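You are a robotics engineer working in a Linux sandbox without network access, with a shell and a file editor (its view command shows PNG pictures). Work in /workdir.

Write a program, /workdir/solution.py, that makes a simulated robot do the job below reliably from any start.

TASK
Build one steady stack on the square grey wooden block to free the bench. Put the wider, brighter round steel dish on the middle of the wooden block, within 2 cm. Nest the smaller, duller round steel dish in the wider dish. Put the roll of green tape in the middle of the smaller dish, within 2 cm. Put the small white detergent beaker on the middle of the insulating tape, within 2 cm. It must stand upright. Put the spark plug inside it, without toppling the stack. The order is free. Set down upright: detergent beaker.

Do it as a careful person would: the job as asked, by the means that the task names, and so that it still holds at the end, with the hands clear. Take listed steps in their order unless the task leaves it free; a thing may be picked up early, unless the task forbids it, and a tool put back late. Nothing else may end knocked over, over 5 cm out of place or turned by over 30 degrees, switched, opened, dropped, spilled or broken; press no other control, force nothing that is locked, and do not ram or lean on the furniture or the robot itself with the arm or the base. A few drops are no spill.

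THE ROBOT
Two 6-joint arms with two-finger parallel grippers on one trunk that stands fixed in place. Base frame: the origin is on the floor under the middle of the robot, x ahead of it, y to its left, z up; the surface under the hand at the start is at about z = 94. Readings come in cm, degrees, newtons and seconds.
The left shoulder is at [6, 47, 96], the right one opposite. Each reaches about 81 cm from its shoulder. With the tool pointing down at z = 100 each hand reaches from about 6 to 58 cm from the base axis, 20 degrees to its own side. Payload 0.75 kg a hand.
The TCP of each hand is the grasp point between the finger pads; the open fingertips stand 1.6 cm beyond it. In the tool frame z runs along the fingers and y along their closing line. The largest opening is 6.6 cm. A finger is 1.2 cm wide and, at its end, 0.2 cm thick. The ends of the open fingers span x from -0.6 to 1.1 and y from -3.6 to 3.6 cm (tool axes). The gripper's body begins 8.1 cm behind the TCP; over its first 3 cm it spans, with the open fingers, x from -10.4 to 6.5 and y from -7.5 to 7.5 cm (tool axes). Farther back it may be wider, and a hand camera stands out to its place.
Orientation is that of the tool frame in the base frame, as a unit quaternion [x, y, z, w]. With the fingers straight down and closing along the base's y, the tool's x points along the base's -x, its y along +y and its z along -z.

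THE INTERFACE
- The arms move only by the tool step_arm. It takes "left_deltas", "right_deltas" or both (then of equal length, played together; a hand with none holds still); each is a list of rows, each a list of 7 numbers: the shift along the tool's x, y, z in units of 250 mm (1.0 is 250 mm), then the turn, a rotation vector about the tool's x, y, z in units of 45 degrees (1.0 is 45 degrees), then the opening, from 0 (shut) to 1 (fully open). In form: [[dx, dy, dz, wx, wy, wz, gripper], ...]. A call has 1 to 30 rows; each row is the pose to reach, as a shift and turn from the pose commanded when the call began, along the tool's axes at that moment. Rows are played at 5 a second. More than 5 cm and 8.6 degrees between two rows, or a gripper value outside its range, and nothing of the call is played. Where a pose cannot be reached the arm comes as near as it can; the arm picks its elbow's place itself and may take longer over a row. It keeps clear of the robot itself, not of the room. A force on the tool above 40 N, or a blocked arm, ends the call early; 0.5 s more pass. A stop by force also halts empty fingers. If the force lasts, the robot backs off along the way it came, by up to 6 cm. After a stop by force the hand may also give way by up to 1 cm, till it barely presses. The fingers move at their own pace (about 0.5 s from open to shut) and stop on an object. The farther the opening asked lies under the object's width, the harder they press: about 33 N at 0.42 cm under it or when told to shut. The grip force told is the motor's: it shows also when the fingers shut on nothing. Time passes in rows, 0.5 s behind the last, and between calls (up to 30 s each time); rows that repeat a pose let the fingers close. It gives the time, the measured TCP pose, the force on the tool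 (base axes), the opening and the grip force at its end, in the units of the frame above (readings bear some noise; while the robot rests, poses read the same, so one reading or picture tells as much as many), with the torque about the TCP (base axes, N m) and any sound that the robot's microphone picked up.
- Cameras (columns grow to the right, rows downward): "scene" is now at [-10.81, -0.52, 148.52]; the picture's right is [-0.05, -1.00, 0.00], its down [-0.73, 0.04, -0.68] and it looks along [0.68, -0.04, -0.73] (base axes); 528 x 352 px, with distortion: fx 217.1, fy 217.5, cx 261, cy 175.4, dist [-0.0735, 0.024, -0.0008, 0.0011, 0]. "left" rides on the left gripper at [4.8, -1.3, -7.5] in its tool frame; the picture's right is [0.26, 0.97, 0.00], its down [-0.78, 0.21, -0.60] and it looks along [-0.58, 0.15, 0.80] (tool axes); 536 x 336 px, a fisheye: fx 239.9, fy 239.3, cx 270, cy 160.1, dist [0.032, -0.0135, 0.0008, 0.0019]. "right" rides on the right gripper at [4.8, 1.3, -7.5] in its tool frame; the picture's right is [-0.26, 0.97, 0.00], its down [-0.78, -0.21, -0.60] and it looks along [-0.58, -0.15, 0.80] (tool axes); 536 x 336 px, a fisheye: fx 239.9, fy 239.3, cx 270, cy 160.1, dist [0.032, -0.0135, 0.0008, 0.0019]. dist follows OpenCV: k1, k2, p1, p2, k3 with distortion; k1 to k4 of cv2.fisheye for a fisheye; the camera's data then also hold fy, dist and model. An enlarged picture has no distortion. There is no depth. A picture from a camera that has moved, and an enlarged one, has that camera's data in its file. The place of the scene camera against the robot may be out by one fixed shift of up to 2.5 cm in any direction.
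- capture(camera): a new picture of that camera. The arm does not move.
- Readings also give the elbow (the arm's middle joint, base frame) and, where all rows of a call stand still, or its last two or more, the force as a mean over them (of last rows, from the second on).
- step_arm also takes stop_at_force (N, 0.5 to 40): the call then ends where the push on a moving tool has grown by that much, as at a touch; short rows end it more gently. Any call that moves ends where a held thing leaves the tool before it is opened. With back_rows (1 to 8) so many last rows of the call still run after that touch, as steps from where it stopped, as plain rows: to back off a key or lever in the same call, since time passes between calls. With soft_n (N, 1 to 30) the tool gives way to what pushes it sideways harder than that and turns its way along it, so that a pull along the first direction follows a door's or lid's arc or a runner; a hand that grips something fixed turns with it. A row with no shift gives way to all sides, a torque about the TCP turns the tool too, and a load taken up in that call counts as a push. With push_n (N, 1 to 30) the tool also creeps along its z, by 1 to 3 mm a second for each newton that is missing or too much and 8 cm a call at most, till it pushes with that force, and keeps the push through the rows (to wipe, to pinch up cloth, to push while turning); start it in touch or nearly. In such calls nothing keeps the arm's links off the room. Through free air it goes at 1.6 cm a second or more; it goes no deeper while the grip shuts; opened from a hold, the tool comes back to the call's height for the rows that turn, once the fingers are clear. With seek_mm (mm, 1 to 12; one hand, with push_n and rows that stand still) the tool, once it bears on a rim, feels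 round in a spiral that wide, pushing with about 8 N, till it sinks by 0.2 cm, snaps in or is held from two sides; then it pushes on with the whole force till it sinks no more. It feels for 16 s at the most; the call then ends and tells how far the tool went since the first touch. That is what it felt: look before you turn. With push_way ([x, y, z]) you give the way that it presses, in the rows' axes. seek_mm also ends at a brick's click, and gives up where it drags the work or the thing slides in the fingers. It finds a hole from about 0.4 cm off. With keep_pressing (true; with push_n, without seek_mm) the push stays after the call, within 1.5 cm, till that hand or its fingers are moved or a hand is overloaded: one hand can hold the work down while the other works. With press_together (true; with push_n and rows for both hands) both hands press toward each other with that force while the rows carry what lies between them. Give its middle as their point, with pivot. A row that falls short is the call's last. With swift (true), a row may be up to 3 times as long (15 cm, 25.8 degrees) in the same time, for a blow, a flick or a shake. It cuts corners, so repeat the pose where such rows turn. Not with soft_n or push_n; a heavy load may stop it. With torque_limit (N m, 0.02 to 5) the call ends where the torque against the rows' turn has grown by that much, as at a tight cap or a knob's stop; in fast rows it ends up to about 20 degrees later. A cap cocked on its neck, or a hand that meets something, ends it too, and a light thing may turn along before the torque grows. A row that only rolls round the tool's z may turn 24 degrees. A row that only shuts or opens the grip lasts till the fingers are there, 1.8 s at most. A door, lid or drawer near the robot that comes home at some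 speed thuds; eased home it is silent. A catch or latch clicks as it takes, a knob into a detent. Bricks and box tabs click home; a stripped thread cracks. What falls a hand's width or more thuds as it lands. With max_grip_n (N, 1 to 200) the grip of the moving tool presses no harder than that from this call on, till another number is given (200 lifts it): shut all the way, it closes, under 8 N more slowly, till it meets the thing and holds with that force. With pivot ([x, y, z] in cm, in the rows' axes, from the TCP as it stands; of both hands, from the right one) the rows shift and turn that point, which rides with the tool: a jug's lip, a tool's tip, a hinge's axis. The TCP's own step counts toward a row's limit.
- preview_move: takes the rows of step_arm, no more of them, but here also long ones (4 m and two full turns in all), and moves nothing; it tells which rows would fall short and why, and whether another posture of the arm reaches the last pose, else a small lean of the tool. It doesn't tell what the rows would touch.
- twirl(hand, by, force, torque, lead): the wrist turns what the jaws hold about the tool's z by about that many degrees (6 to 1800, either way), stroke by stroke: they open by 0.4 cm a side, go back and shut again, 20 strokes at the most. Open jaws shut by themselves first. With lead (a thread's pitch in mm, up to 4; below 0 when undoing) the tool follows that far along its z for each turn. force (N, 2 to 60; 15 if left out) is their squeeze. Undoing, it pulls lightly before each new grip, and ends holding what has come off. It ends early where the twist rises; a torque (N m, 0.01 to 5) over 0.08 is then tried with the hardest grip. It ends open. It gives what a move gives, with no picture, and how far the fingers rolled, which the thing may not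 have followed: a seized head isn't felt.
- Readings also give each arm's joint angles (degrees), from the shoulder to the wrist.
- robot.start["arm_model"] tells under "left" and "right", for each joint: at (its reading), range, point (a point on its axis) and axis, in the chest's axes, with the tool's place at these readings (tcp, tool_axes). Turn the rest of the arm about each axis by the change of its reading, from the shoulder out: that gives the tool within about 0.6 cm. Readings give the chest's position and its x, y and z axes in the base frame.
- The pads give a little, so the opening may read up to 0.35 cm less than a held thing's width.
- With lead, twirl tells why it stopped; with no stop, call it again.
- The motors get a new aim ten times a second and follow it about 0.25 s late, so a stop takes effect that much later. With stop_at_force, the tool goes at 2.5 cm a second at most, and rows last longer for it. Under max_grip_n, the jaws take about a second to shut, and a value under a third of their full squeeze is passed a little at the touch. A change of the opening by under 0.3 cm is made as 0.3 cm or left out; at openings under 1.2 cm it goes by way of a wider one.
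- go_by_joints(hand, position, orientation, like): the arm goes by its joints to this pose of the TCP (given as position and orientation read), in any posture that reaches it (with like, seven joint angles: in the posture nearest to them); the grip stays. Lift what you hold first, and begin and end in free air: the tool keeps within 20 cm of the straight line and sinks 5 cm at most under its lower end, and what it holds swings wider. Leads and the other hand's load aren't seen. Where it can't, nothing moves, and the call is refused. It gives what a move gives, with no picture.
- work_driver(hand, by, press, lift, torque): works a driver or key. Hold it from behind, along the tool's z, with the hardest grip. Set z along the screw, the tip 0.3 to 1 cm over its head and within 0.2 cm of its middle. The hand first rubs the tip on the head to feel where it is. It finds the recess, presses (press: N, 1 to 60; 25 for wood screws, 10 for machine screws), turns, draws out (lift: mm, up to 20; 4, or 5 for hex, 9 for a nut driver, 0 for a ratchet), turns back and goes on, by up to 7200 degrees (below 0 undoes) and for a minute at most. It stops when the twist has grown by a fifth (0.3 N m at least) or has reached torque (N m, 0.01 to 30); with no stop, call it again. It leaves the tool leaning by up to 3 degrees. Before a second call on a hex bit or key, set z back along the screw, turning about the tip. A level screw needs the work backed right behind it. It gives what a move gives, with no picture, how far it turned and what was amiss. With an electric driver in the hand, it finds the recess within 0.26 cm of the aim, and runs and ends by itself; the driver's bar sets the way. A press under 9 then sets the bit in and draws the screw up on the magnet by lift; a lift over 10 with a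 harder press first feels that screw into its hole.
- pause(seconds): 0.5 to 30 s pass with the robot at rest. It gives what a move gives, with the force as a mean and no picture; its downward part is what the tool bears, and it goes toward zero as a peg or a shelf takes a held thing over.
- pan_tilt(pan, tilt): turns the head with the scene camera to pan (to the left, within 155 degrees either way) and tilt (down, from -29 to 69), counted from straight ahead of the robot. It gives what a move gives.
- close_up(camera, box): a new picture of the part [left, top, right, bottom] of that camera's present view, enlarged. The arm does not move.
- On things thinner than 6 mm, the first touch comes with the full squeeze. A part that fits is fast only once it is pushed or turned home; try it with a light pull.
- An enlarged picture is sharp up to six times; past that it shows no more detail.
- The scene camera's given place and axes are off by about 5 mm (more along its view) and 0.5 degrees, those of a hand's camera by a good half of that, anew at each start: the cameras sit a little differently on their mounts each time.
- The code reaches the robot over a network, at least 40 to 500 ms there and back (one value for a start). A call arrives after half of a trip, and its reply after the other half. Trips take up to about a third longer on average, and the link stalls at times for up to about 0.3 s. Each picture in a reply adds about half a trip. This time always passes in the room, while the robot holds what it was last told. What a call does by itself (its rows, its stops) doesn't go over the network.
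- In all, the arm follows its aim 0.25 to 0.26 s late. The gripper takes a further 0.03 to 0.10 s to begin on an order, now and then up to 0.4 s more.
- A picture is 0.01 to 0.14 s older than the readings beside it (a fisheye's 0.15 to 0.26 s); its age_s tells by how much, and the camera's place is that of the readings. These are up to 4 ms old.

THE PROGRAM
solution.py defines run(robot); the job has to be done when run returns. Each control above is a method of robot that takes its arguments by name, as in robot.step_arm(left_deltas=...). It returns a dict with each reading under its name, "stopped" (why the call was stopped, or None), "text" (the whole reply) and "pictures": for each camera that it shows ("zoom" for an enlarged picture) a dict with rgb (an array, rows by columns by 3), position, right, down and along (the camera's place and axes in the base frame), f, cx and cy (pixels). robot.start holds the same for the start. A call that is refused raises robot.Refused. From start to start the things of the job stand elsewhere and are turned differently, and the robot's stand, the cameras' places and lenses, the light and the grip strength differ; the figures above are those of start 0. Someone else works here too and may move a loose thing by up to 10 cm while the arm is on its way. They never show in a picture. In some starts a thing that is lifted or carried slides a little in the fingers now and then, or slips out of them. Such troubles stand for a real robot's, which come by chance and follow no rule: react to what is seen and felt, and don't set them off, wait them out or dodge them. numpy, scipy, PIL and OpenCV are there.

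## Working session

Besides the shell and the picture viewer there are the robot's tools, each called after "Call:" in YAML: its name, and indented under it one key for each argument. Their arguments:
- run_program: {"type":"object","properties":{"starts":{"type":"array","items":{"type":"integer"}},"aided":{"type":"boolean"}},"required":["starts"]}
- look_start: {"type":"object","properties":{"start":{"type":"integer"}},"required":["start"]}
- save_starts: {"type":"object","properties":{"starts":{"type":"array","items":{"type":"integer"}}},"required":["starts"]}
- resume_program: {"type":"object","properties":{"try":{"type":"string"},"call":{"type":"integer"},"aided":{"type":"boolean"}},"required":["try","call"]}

Start 0 reads:
time_s: 0.0
left_position: [30.0, 46.97, 115.8]
left_orientation: [-0.001, 1.0, 0.001, -0.004]
left_force: [0.1, 0.2, -1.6]
left_moment: [-0.05, -0.01, -0.04]
left_width: 6.6
left_finger_force: 0.1
left_joint angles: [0.1, -19.3, 0.0, 90.9, -0.1, 108.9, 0.2]
left_elbow: [1.68, 47.0, 126.31]
right_position: [30.04, -18.95, 120.27]
right_orientation: [0.0, 1.0, -0.003, -0.003]
right_force: [1.2, 0.3, 0.2]
right_moment: [0.03, -0.05, 0.0]
right_width: 6.6
right_finger_force: 0.1
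right_joint angles: [49.4, 11.4, 0.0, 46.4, 0.0, 122.8, 49.3]
right_elbow: [13.6, -38.1, 124.19]
chest position: [-0.01, 0.0, 95.98]
chest axes: [[1.0, 0.0, 0.0], [0.0, 1.0, 0.0], [0.0, 0.0, 1.0]]
head pan, tilt: [-3.0, 47.1]
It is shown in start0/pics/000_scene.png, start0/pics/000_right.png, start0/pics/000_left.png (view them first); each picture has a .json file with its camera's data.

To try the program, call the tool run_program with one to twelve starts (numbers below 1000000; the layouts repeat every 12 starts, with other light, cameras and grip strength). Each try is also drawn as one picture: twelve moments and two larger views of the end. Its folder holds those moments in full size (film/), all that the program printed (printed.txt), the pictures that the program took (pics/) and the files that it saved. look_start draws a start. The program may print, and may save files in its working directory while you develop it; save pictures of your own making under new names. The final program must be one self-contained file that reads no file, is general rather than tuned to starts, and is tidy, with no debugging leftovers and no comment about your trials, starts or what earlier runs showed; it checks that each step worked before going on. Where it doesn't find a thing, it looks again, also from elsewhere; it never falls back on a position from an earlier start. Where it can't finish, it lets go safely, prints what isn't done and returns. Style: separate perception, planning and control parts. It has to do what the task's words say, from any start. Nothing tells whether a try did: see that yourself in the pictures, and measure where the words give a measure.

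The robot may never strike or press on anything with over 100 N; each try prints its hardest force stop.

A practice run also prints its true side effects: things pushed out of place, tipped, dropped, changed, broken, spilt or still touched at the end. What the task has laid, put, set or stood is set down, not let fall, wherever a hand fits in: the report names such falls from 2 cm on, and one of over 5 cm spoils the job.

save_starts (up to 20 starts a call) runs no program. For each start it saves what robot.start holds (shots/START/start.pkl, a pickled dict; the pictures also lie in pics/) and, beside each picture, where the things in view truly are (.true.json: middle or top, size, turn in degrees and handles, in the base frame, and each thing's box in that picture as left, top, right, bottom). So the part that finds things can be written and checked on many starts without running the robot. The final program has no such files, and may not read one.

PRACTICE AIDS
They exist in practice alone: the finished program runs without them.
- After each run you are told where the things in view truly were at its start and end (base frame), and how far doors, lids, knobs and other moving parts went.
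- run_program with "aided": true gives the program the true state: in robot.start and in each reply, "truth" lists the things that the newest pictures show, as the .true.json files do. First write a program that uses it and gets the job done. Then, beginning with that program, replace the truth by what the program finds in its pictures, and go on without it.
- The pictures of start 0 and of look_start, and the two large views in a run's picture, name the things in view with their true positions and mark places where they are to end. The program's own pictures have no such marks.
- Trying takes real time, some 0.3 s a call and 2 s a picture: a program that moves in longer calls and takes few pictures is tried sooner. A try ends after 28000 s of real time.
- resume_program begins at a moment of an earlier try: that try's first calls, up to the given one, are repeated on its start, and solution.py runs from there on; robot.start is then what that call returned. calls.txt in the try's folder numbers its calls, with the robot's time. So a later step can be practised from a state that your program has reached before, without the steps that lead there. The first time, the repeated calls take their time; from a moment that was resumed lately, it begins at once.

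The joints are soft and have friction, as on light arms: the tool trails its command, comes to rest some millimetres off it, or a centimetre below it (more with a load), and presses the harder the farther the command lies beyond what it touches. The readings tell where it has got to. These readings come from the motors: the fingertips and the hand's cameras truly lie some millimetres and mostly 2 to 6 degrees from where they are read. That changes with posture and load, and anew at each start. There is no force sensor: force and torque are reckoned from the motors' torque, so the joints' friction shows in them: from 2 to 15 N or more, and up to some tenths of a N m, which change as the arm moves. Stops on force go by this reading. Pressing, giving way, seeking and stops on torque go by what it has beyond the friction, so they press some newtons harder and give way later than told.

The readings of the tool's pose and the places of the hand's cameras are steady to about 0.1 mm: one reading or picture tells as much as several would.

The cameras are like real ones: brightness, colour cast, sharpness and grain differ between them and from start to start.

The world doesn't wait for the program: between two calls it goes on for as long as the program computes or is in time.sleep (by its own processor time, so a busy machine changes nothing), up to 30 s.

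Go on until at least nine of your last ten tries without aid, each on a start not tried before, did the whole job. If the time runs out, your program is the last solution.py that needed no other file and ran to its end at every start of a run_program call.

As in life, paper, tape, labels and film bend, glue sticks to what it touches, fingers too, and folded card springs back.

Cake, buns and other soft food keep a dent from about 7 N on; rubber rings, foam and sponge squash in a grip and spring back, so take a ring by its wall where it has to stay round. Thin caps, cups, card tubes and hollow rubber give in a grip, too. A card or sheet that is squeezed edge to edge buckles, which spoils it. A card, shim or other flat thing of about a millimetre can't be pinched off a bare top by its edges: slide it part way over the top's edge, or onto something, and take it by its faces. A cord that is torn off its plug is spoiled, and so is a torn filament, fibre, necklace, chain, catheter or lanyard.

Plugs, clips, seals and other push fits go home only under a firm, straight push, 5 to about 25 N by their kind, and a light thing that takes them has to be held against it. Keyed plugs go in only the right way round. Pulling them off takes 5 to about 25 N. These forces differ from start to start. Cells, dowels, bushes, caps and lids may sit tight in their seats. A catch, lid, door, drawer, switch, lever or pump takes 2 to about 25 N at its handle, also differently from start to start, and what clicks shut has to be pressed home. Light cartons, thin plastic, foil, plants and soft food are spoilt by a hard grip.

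```bash
cd /workdir; ls -laR . | head -50; cat start0/pics/*.json; nproc; free -g; python3 -c "import sys, numpy, scipy, cv2, PIL; print(sys.version, numpy.__version__, scipy.__version__, cv2.__version__, PIL.__version__)"; pip list 2>/dev/null
```

```text
.:
total 16
drwxr-xr-x  4 agent agent 4096 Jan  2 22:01 .
drwxr-xr-x 22 root  root  4096 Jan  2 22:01 ..
drwxr-xr-x  2 agent agent 4096 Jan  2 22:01 pics
drwxr-xr-x  3 agent agent 4096 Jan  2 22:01 start0

./pics:
total 8
drwxr-xr-x 2 agent agent 4096 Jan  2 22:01 .
drwxr-xr-x 4 agent agent 4096 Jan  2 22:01 ..

./start0:
total 12
drwxr-xr-x 3 agent agent 4096 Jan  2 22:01 .
drwxr-xr-x 4 agent agent 4096 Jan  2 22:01 ..
drwxr-xr-x 2 agent agent 4096 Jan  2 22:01 pics

./start0/pics:
total 816
drwxr-xr-x 2 agent agent   4096 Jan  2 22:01 .
drwxr-xr-x 3 agent agent   4096 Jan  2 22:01 ..
-rw-r--r-- 1 agent agent    271 Jan  1  1970 000_left.json
-rw-r--r-- 1 agent agent 223528 Jan  1  1970 000_left.png
-rw-r--r-- 1 agent agent    272 Jan  1  1970 000_right.json
-rw-r--r-- 1 agent agent 292808 Jan  1  1970 000_right.png
-rw-r--r-- 1 agent agent    276 Jan  1  1970 000_scene.json
-rw-r--r-- 1 agent agent 292454 Jan  1  1970 000_scene.png
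{"position": [25.11, 45.61, 123.46], "right": [-0.2575, 0.9663, 0.0039], "down": [0.7794, 0.2053, 0.5919], "along": [0.5711, 0.1554, -0.8061], "f": 239.9, "cx": 270.0, "cy": 160.1, "fy": 239.3, "dist": [0.032, -0.0135, 0.0008, 0.0019], "model": "fisheye", "age_s": 0.224}{"position": [25.16, -17.64, 127.7], "right": [0.2552, 0.9669, -0.0067], "down": [0.7787, -0.2013, 0.5942], "along": [0.5731, -0.1568, -0.8043], "f": 239.9, "cx": 270.0, "cy": 160.1, "fy": 239.3, "dist": [0.032, -0.0135, 0.0008, 0.0019], "model": "fisheye", "age_s": 0.18}{"position": [-10.81, -0.52, 148.52], "right": [-0.0527, -0.9986, 0.0], "down": [-0.7314, 0.0386, -0.6809], "along": [0.6799, -0.0359, -0.7324], "f": 217.1, "cx": 261.0, "cy": 175.4, "fy": 217.5, "dist": [-0.0735, 0.024, -0.0008, 0.0011, 0], "model": "radial", "age_s": 0.033}2
               total        used        free      shared  buff/cache   available
Mem:               3           0           3           0           0           3
Swap:              0           0           0
3.13.15 (main, Aug  5 2026, 12:25:43) [GCC 15.3.0] 2.3.5 1.16.1 4.12.0 12.3.0
```

View /workdir/start0/pics/000_scene.png

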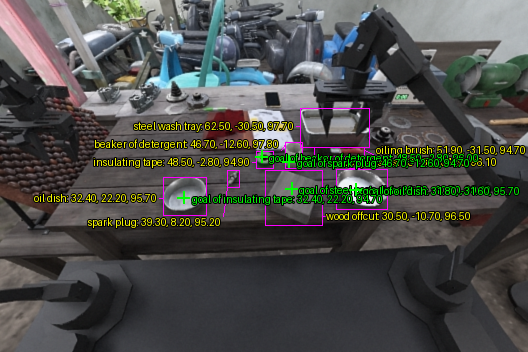

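View /workdir/start0/pics/000_right.png

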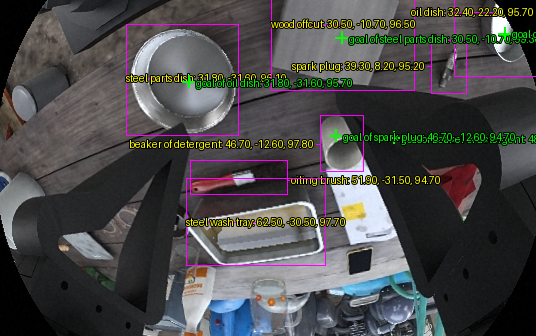

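View /workdir/start0/pics/000_left.png

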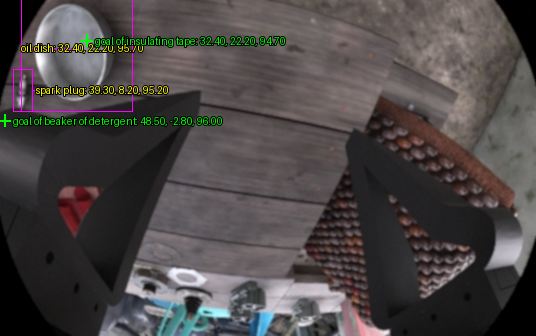

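Call:
save_starts:
  starts: [0,1,2,3,4,5,6,7,8,9,10,11,12,13,14,15,16,17,18,19]

```text
shots/0: start.pkl, pics/000_scene.true.json, pics/000_right.true.json, pics/000_left.true.json
shots/1: start.pkl, pics/000_scene.true.json, pics/000_right.true.json, pics/000_left.true.json
shots/2: start.pkl, pics/000_scene.true.json, pics/000_right.true.json, pics/000_left.true.json
shots/3: start.pkl, pics/000_scene.true.json, pics/000_right.true.json, pics/000_left.true.json
shots/4: start.pkl, pics/000_scene.true.json, pics/000_right.true.json, pics/000_left.true.json
shots/5: start.pkl, pics/000_scene.true.json, pics/000_right.true.json, pics/000_left.true.json
shots/6: start.pkl, pics/000_scene.true.json, pics/000_right.true.json, pics/000_left.true.json
shots/7: start.pkl, pics/000_scene.true.json, pics/000_right.true.json, pics/000_left.true.json
shots/8: start.pkl, pics/000_scene.true.json, pics/000_right.true.json, pics/000_left.true.json
shots/9: start.pkl, pics/000_scene.true.json, pics/000_right.true.json, pics/000_left.true.json
shots/10: start.pkl, pics/000_scene.true.json, pics/000_right.true.json, pics/000_left.true.json
shots/11: start.pkl, pics/000_scene.true.json, pics/000_right.true.json, pics/000_left.true.json
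shots/12: start.pkl, pics/000_scene.true.json, pics/000_right.true.json, pics/000_left.true.json
shots/13: start.pkl, pics/000_scene.true.json, pics/000_right.true.json, pics/000_left.true.json
shots/14: start.pkl, pics/000_scene.true.json, pics/000_right.true.json, pics/000_left.true.json
shots/15: start.pkl, pics/000_scene.true.json, pics/000_right.true.json, pics/000_left.true.json
shots/16: start.pkl, pics/000_scene.true.json, pics/000_right.true.json, pics/000_left.true.json
shots/17: start.pkl, pics/000_scene.true.json, pics/000_right.true.json, pics/000_left.true.json
shots/18: start.pkl, pics/000_scene.true.json, pics/000_right.true.json, pics/000_left.true.json
shots/19: start.pkl, pics/000_scene.true.json, pics/000_right.true.json, pics/000_left.true.json
```

```bash
cd /workdir; ls -R shots/0; cat shots/0/pics/000_scene.true.json; echo; python3 -c "
import pickle
d=pickle.load(open('shots/0/start.pkl','rb'))
for k,v in d.items():
    if k=='pictures':
        for c,p in v.items(): print(c,{a:(b if a!='rgb' else b.shape) for a,b in p.items()})
    else: print(k,':',v)
"
```

```text
shots/0:
pics
start.pkl

shots/0/pics:
000_left.json
000_left.png
000_left.true.json
000_right.json
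000_right.png
000_right.true.json
000_scene.json
000_scene.png
000_scene.true.json
{"time_s": 0.0, "things": [{"name": "steel parts dish", "centre": [31.8, -31.6, 96.1], "size": [15.0, 14.6, 4.2], "yaw": -92.0, "tilt": 0, "foot_top_z": [94.0, 98.2], "box": [336, 169, 387, 209]}, {"name": "wood offcut", "centre": [30.5, -10.7, 96.5], "size": [13.0, 13.0, 5.0], "yaw": -29.0, "tilt": 0, "foot_top_z": [94.0, 99.0], "box": [265, 170, 322, 225]}, {"name": "oil dish", "centre": [32.4, 22.2, 95.7], "size": [12.8, 12.5, 3.5], "yaw": 130.0, "tilt": 0, "foot_top_z": [94.0, 97.5], "box": [163, 177, 206, 215]}, {"name": "insulating tape", "centre": [48.5, -2.8, 94.9], "size": [6.2, 6.2, 1.9], "yaw": -160.0, "tilt": 0, "foot_top_z": [94.0, 95.9], "box": [256, 151, 273, 168]}, {"name": "beaker of detergent", "centre": [46.7, -12.6, 97.8], "size": [5.8, 5.7, 7.5], "yaw": 141.0, "tilt": 0, "foot_top_z": [94.0, 101.5], "box": [285, 142, 302, 168]}, {"name": "spark plug", "centre": [39.3, 8.2, 95.2], "size": [7.3, 2.1, 2.4], "yaw": 154.0, "tilt": 0, "foot_top_z": [94.0, 96.4], "box": [227, 170, 239, 187]}, {"name": "oiling brush", "centre": [51.9, -31.5, 94.7], "size": [18.5, 3.1, 1.5], "yaw": 90.0, "tilt": 0, "foot_top_z": [94.0, 95.5], "handles": [[51.9, -37.0, 94.7]], "box": [314, 147, 364, 156]}, {"name": "steel wash tray", "centre": [62.5, -30.5, 97.7], "size": [23.0, 16.0, 7.5], "yaw": -90.0, "tilt": 0, "foot_top_z": [94.0, 101.5], "box": [300, 108, 369, 147]}]}
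stopped : None
text : time_s: 0.0
left_position: [30.0, 46.97, 115.8]
left_orientation: [-0.001, 1.0, 0.001, -0.004]
left_force: [0.1, 0.2, -1.6]
left_moment: [-0.05, -0.01, -0.04]
left_width: 6.6
left_finger_force: 0.1
left_joint angles: [0.1, -19.3, 0.0, 90.9, -0.1, 108.9, 0.2]
left_elbow: [1.68, 47.0, 126.31]
right_position: [30.04, -18.95, 120.27]
right_orientation: [0.0, 1.0, -0.003, -0.003]
right_force: [1.2, 0.3, 0.2]
right_moment: [0.03, -0.05, 0.0]
right_width: 6.6
right_finger_force: 0.1
right_joint angles: [49.4, 11.4, 0.0, 46.4, 0.0, 122.8, 49.3]
right_elbow: [13.6, -38.1, 124.19]
chest position: [-0.01, 0.0, 95.98]
chest axes: [[1.0, 0.0, 0.0], [0.0, 1.0, 0.0], [0.0, 0.0, 1.0]]
head pan, tilt: [-3.0, 47.1]
time_s : 0.0
left_position : [30.0, 46.97, 115.8]
left_orientation : [-0.001, 1.0, 0.001, -0.004]
left_force : [0.1, 0.2, -1.6]
left_moment : [-0.05, -0.01, -0.04]
left_width : 6.6
left_finger_force : 0.1
left_joint angles : [0.1, -19.3, 0.0, 90.9, -0.1, 108.9, 0.2]
left_elbow : [1.68, 47.0, 126.31]
right_position : [30.04, -18.95, 120.27]
right_orientation : [0.0, 1.0, -0.003, -0.003]
right_force : [1.2, 0.3, 0.2]
right_moment : [0.03, -0.05, 0.0]
right_width : 6.6
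right_finger_force : 0.1
right_joint angles : [49.4, 11.4, 0.0, 46.4, 0.0, 122.8, 49.3]
right_elbow : [13.6, -38.1, 124.19]
chest position : [-0.01, 0.0, 95.98]
chest axes : [[1.0, 0.0, 0.0], [0.0, 1.0, 0.0], [0.0, 0.0, 1.0]]
head pan, tilt : [-3.0, 47.1]
scene {'position': array([-10.81,  -0.52, 148.52]), 'right': array([-0.0527, -0.9986,  0.    ]), 'down': array([-0.7314,  0.0386, -0.6809]), 'along': array([ 0.6799, -0.0359, -0.7324]), 'f': 217.1, 'cx': 261.0, 'cy': 175.4, 'fy': 217.5, 'dist': array([-0.0735,  0.024 , -0.0008,  0.0011,  0.    ]), 'model': 'radial', 'age_s': 0.033, 'rgb': (352, 528, 3)}
right {'position': array([ 25.16, -17.64, 127.7 ]), 'right': array([ 0.2552,  0.9669, -0.0067]), 'down': array([ 0.7787, -0.2013,  0.5942]), 'along': array([ 0.5731, -0.1568, -0.8043]), 'f': 239.9, 'cx': 270.0, 'cy': 160.1, 'fy': 239.3, 'dist': array([ 0.032 , -0.0135,  0.0008,  0.0019]), 'model': 'fisheye', 'age_s': 0.18, 'rgb': (336, 536, 3)}
left {'position': array([ 25.11,  45.61, 123.46]), 'right': array([-0.2575,  0.9663,  0.0039]), 'down': array([0.7794, 0.2053, 0.5919]), 'along': array([ 0.5711,  0.1554, -0.8061]), 'f': 239.9, 'cx': 270.0, 'cy': 160.1, 'fy': 239.3, 'dist': array([ 0.032 , -0.0135,  0.0008,  0.0019]), 'model': 'fisheye', 'age_s': 0.224, 'rgb': (336, 536, 3)}
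arm_model : {'left': {'at': [0.14, -19.33, 0.0, 90.88, -0.09, 108.91, 0.16], 'range': [[-175.0, 175.0], [-104.0, 70.0], [0.0, 0.0], [2.0, 178.0], [-175.0, 175.0], [-105.0, 126.0], [-175.0, 175.0]], 'point': [[6.0, 47.0, -4.81], [6.0, 47.0, 0.0], [6.0, 47.0, 0.0], [1.69, 47.01, 30.28], [20.66, 46.96, 36.61], [30.15, 46.94, 39.77], [30.06, 46.95, 29.3]], 'axis': [[0.0, 0.0, -1.0], [0.0025, 1.0, 0.0], [0.0, 0.0, 0.0], [0.0025, 1.0, 0.0], [-0.9486, 0.0024, -0.3165], [0.002, 1.0, 0.0014], [0.008, -0.0015, 1.0]], 'slides': [False, False, False, False, False, False, False], 'tcp': [30.0, 46.97, 19.8], 'tool_axes': [[-1.0, -0.0015, 0.0072], [-0.0015, 1.0, 0.0015], [-0.0072, 0.0015, -1.0]]}, 'right': {'at': [49.39, 11.36, 0.0, 46.4, 0.03, 122.76, 49.32], 'range': [[-175.0, 175.0], [-104.0, 70.0], [0.0, 0.0], [2.0, 178.0], [-175.0, 175.0], [-105.0, 126.0], [-175.0, 175.0]], 'point': [[6.0, -47.0, -4.8], [6.0, -47.0, 0.0], [6.0, -47.0, 0.0], [13.65, -38.08, 28.24], [24.66, -25.24, 38.91], [30.16, -18.82, 44.24], [30.1, -18.89, 33.77]], 'axis': [[0.0, 0.0, 1.0], [-0.7591, 0.651, 0.0], [0.0, 0.0, 0.0], [-0.7591, 0.651, 0.0], [0.5506, 0.6421, 0.5335], [-0.7593, 0.6508, 0.0004], [-0.0061, -0.0066, -1.0]], 'slides': [False, False, False, False, False, False, False], 'tcp': [30.05, -18.95, 24.27], 'tool_axes': [[-1.0, -0.0006, 0.0053], [-0.0007, 1.0, -0.0066], [-0.0053, -0.0066, -1.0]]}}
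```

```bash
cd /workdir; python3 -c "
import pickle,json
for s in range(20):
    d=pickle.load(open(f'shots/{s}/start.pkl','rb'))
    T={}
    for c in ['scene','left','right']:
        for t in json.load(open(f'shots/{s}/pics/000_{c}.true.json'))['things']:
            T.setdefault(t['name'],(t,c))
    print('---',s,d['left_position'],d['right_position'],d['head pan, tilt'],d['chest position'],d['pictures']['scene']['position'], d['pictures']['scene']['rgb'].shape, d['pictures']['scene']['f'],d['pictures']['left']['rgb'].shape, d['pictures']['left']['f'])
    for n,(t,c) in sorted(T.items()): print('   ',n.ljust(22),t['centre'],t['size'],t['yaw'],t['tilt'],t['foot_top_z'],c if c!='scene' else '')
"
python3 -c "
from PIL import Image
for k in range(2):
    W=Image.new('RGB',(528*3,352*3))
    for i in range(9):
        W.paste(Image.open(f'/workdir/shots/{k*9+i}/pics/000_scene.png'),((i%3)*528,(i//3)*352))
    W.save(f'/tmp/m{k}.png')
"
```

```text
--- 0 [30.0, 46.97, 115.8] [30.04, -18.95, 120.27] [-3.0, 47.1] [-0.01, 0.0, 95.98] [-10.81  -0.52 148.52] (352, 528, 3) 217.1 (336, 536, 3) 239.9
    beaker of detergent    [46.7, -12.6, 97.8] [5.8, 5.7, 7.5] 141.0 0 [94.0, 101.5] 
    insulating tape        [48.5, -2.8, 94.9] [6.2, 6.2, 1.9] -160.0 0 [94.0, 95.9] 
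    oil dish               [32.4, 22.2, 95.7] [12.8, 12.5, 3.5] 130.0 0 [94.0, 97.5] 
    oiling brush           [51.9, -31.5, 94.7] [18.5, 3.1, 1.5] 90.0 0 [94.0, 95.5] 
    spark plug             [39.3, 8.2, 95.2] [7.3, 2.1, 2.4] 154.0 0 [94.0, 96.4] 
    steel parts dish       [31.8, -31.6, 96.1] [15.0, 14.6, 4.2] -92.0 0 [94.0, 98.2] 
    steel wash tray        [62.5, -30.5, 97.7] [23.0, 16.0, 7.5] -90.0 0 [94.0, 101.5] 
    wood offcut            [30.5, -10.7, 96.5] [13.0, 13.0, 5.0] -29.0 0 [94.0, 99.0] 
--- 1 [30.87, 28.26, 120.28] [30.0, -46.98, 115.76] [9.1, 49.6] [0.01, 0.0, 96.0] [-11.23   1.51 148.1 ] (352, 528, 3) 256.6 (336, 536, 3) 239.9
    beaker of detergent    [47.4, 6.7, 97.8] [5.8, 5.7, 7.5] 86.0 0 [94.0, 101.5] 
    cork-lined clutch plate [63.0, -39.0, 94.2] [11.2, 10.4, 0.4] -60.0 0 [94.0, 94.4] 
    empty clutch basket    [64.0, -26.5, 96.6] [11.0, 11.0, 5.3] -90.0 0 [94.0, 99.3] 
    insulating tape        [50.1, 17.0, 94.9] [6.2, 6.2, 1.9] -9.0 0 [94.0, 95.9] 
    oil dish               [42.6, 38.5, 95.7] [12.8, 12.5, 3.5] 113.0 0 [94.0, 97.5] 
    plastic water pitcher  [42.5, -71.5, 103.3] [18.7, 13.5, 18.5] 0.0 0 [94.0, 112.5] 
    spark plug             [54.0, 34.2, 95.2] [7.3, 2.1, 2.4] -90.0 0 [94.0, 96.4] 
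    steel parts dish       [40.1, -12.3, 96.1] [15.0, 14.6, 4.2] -167.0 0 [94.0, 98.2] 
    wood offcut            [37.8, 21.5, 96.5] [13.0, 13.0, 5.0] -174.0 0 [94.0, 99.0] 
--- 2 [30.05, 46.98, 115.82] [27.04, -31.97, 120.29] [-29.7, 45.8] [-0.01, -0.0, 95.99] [-11.96  -4.97 148.74] (352, 528, 3) 226.9 (336, 536, 3) 239.9
    beaker of detergent    [45.9, -30.8, 97.8] [5.8, 5.7, 7.5] -94.0 0 [94.0, 101.5] 
    insulating tape        [45.3, -22.5, 94.9] [6.2, 6.2, 1.9] 96.0 0 [94.0, 95.9] 
    oil dish               [39.5, 4.2, 95.7] [12.8, 12.5, 3.5] 150.0 0 [94.0, 97.5] 
    oiling brush           [51.9, -51.5, 94.7] [18.5, 3.1, 1.5] 90.0 0 [94.0, 95.5] 
    spark plug             [46.5, -10.9, 95.2] [7.3, 2.1, 2.4] 104.0 0 [94.0, 96.4] 
    steel parts dish       [35.8, -49.8, 96.1] [15.0, 14.6, 4.2] 42.0 0 [94.0, 98.2] 
    wood offcut            [31.6, -19.0, 96.5] [13.0, 13.0, 5.0] 37.0 0 [94.0, 99.0] 
--- 3 [26.84, 23.13, 120.23] [30.0, -47.03, 115.79] [14.7, 50.6] [-0.01, 0.0, 96.03] [-11.55   2.41 147.92] (352, 528, 3) 232.3 (336, 536, 3) 239.9
    beaker of detergent    [54.5, 13.7, 97.8] [5.8, 5.7, 7.5] 98.0 0 [94.0, 101.5] 
    cork-lined clutch plate [68.0, -39.0, 94.2] [11.2, 10.4, 0.4] -60.0 0 [94.0, 94.4] 
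    insulating tape        [54.1, 24.5, 94.9] [6.2, 6.2, 1.9] -108.0 0 [94.0, 95.9] 
    oil dish               [48.4, 38.9, 95.7] [12.8, 12.5, 3.5] -157.0 0 [94.0, 97.5] 
    plastic water pitcher  [47.5, -71.5, 103.3] [18.7, 13.5, 18.5] 0.0 0 [94.0, 112.5] 
    spark plug             [59.0, 34.2, 95.2] [7.3, 2.1, 2.4] -90.0 0 [94.0, 96.4] 
    steel parts dish       [42.9, -12.0, 96.1] [15.0, 14.6, 4.2] -17.0 0 [94.0, 98.2] 
    wood offcut            [40.3, 12.6, 96.5] [13.0, 13.0, 5.0] -10.0 0 [94.0, 99.0] 
--- 4 [28.46, 21.12, 120.15] [30.0, -46.95, 115.78] [7.3, 45.7] [0.02, -0.02, 96.0] [-10.71   1.28 148.77] (352, 528, 3) 264.9 (336, 536, 3) 239.9
    beaker of detergent    [50.7, 7.9, 97.8] [5.8, 5.7, 7.5] -122.0 0 [94.0, 101.5] 
    cork-lined clutch plate [63.0, -44.0, 94.2] [11.2, 10.4, 0.4] -60.0 0 [94.0, 94.4] 
    empty clutch basket    [64.0, -31.5, 96.6] [11.0, 11.0, 5.3] -90.0 0 [94.0, 99.3] 
    insulating tape        [49.8, 19.9, 94.9] [6.2, 6.2, 1.9] 130.0 0 [94.0, 95.9] 
    oil dish               [36.7, 33.1, 95.7] [12.8, 12.5, 3.5] 98.0 0 [94.0, 97.5] 
    plastic water pitcher  [42.5, -76.5, 103.3] [18.7, 13.5, 18.5] 0.0 0 [94.0, 112.5] 
    spark plug             [50.0, 30.2, 95.2] [7.3, 2.1, 2.4] 93.0 0 [94.0, 96.4] 
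    steel parts dish       [38.2, -9.8, 96.1] [15.0, 14.6, 4.2] 135.0 0 [94.0, 98.2] 
    wood offcut            [36.2, 11.9, 96.5] [13.0, 13.0, 5.0] 13.0 0 [94.0, 99.0] 
--- 5 [27.81, 21.94, 120.26] [30.0, -47.0, 115.78] [7.3, 43.7] [-0.01, 0.0, 96.0] [-10.48   1.31 149.13] (352, 528, 3) 242.8 (336, 536, 3) 239.9
    beaker of detergent    [51.8, 9.4, 97.8] [5.8, 5.7, 7.5] -57.0 0 [94.0, 101.5] 
    cork-lined clutch plate [63.0, -44.0, 94.2] [11.2, 10.4, 0.4] -60.0 0 [94.0, 94.4] 
    empty clutch basket    [64.0, -31.5, 96.6] [11.0, 11.0, 5.3] -90.0 0 [94.0, 99.3] 
    insulating tape        [49.6, 19.7, 94.9] [6.2, 6.2, 1.9] 26.0 0 [94.0, 95.9] 
    oil dish               [41.5, 33.3, 95.7] [12.8, 12.5, 3.5] 106.0 0 [94.0, 97.5] 
    plastic water pitcher  [42.5, -76.5, 103.3] [18.7, 13.5, 18.5] 0.0 0 [94.0, 112.5] 
    spark plug             [54.5, 36.7, 95.2] [7.3, 2.1, 2.4] 177.0 0 [94.0, 96.4] 
    steel parts dish       [39.0, -5.9, 96.1] [15.0, 14.6, 4.2] 104.0 0 [94.0, 98.2] 
    wood offcut            [34.5, 13.3, 96.5] [13.0, 13.0, 5.0] -95.0 0 [94.0, 99.0] 
--- 6 [28.58, 30.64, 120.27] [30.02, -47.03, 115.75] [20.8, 50.9] [-0.01, 0.0, 95.98] [-11.9    3.36 147.88] (352, 528, 3) 294.6 (336, 536, 3) 239.9
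    beaker of detergent    [49.5, 18.6, 97.8] [5.8, 5.7, 7.5] 151.0 0 [94.0, 101.5] 
    cork-lined clutch plate [64.0, -45.5, 94.2] [11.2, 10.4, 0.4] -78.0 0 [94.0, 94.4] 
    insulating tape        [44.0, 36.8, 94.9] [6.2, 6.2, 1.9] 119.0 0 [94.0, 95.9] 
    oil dish               [38.6, 50.9, 95.7] [12.8, 12.5, 3.5] -119.0 0 [94.0, 97.5] 
    plastic water pitcher  [42.5, -66.5, 103.3] [18.7, 13.5, 18.5] 0.0 0 [94.0, 112.5] 
    spark plug             [54.9, 47.8, 95.2] [7.3, 2.1, 2.4] 54.0 0 [94.0, 96.4] 
    steel parts dish       [37.6, -6.8, 96.1] [15.0, 14.6, 4.2] -171.0 0 [94.0, 98.2] Traceback (most recent call last):
  File "<string>", line 10, in <module>
    for n,(t,c) in sorted(T.items()): print('   ',n.ljust(22),t['centre'],t['size'],t['yaw'],t['tilt'],t['foot_top_z'],c if c!='scene' else '')
                                                                          ~^^^^^^^^
KeyError: 'size'
```

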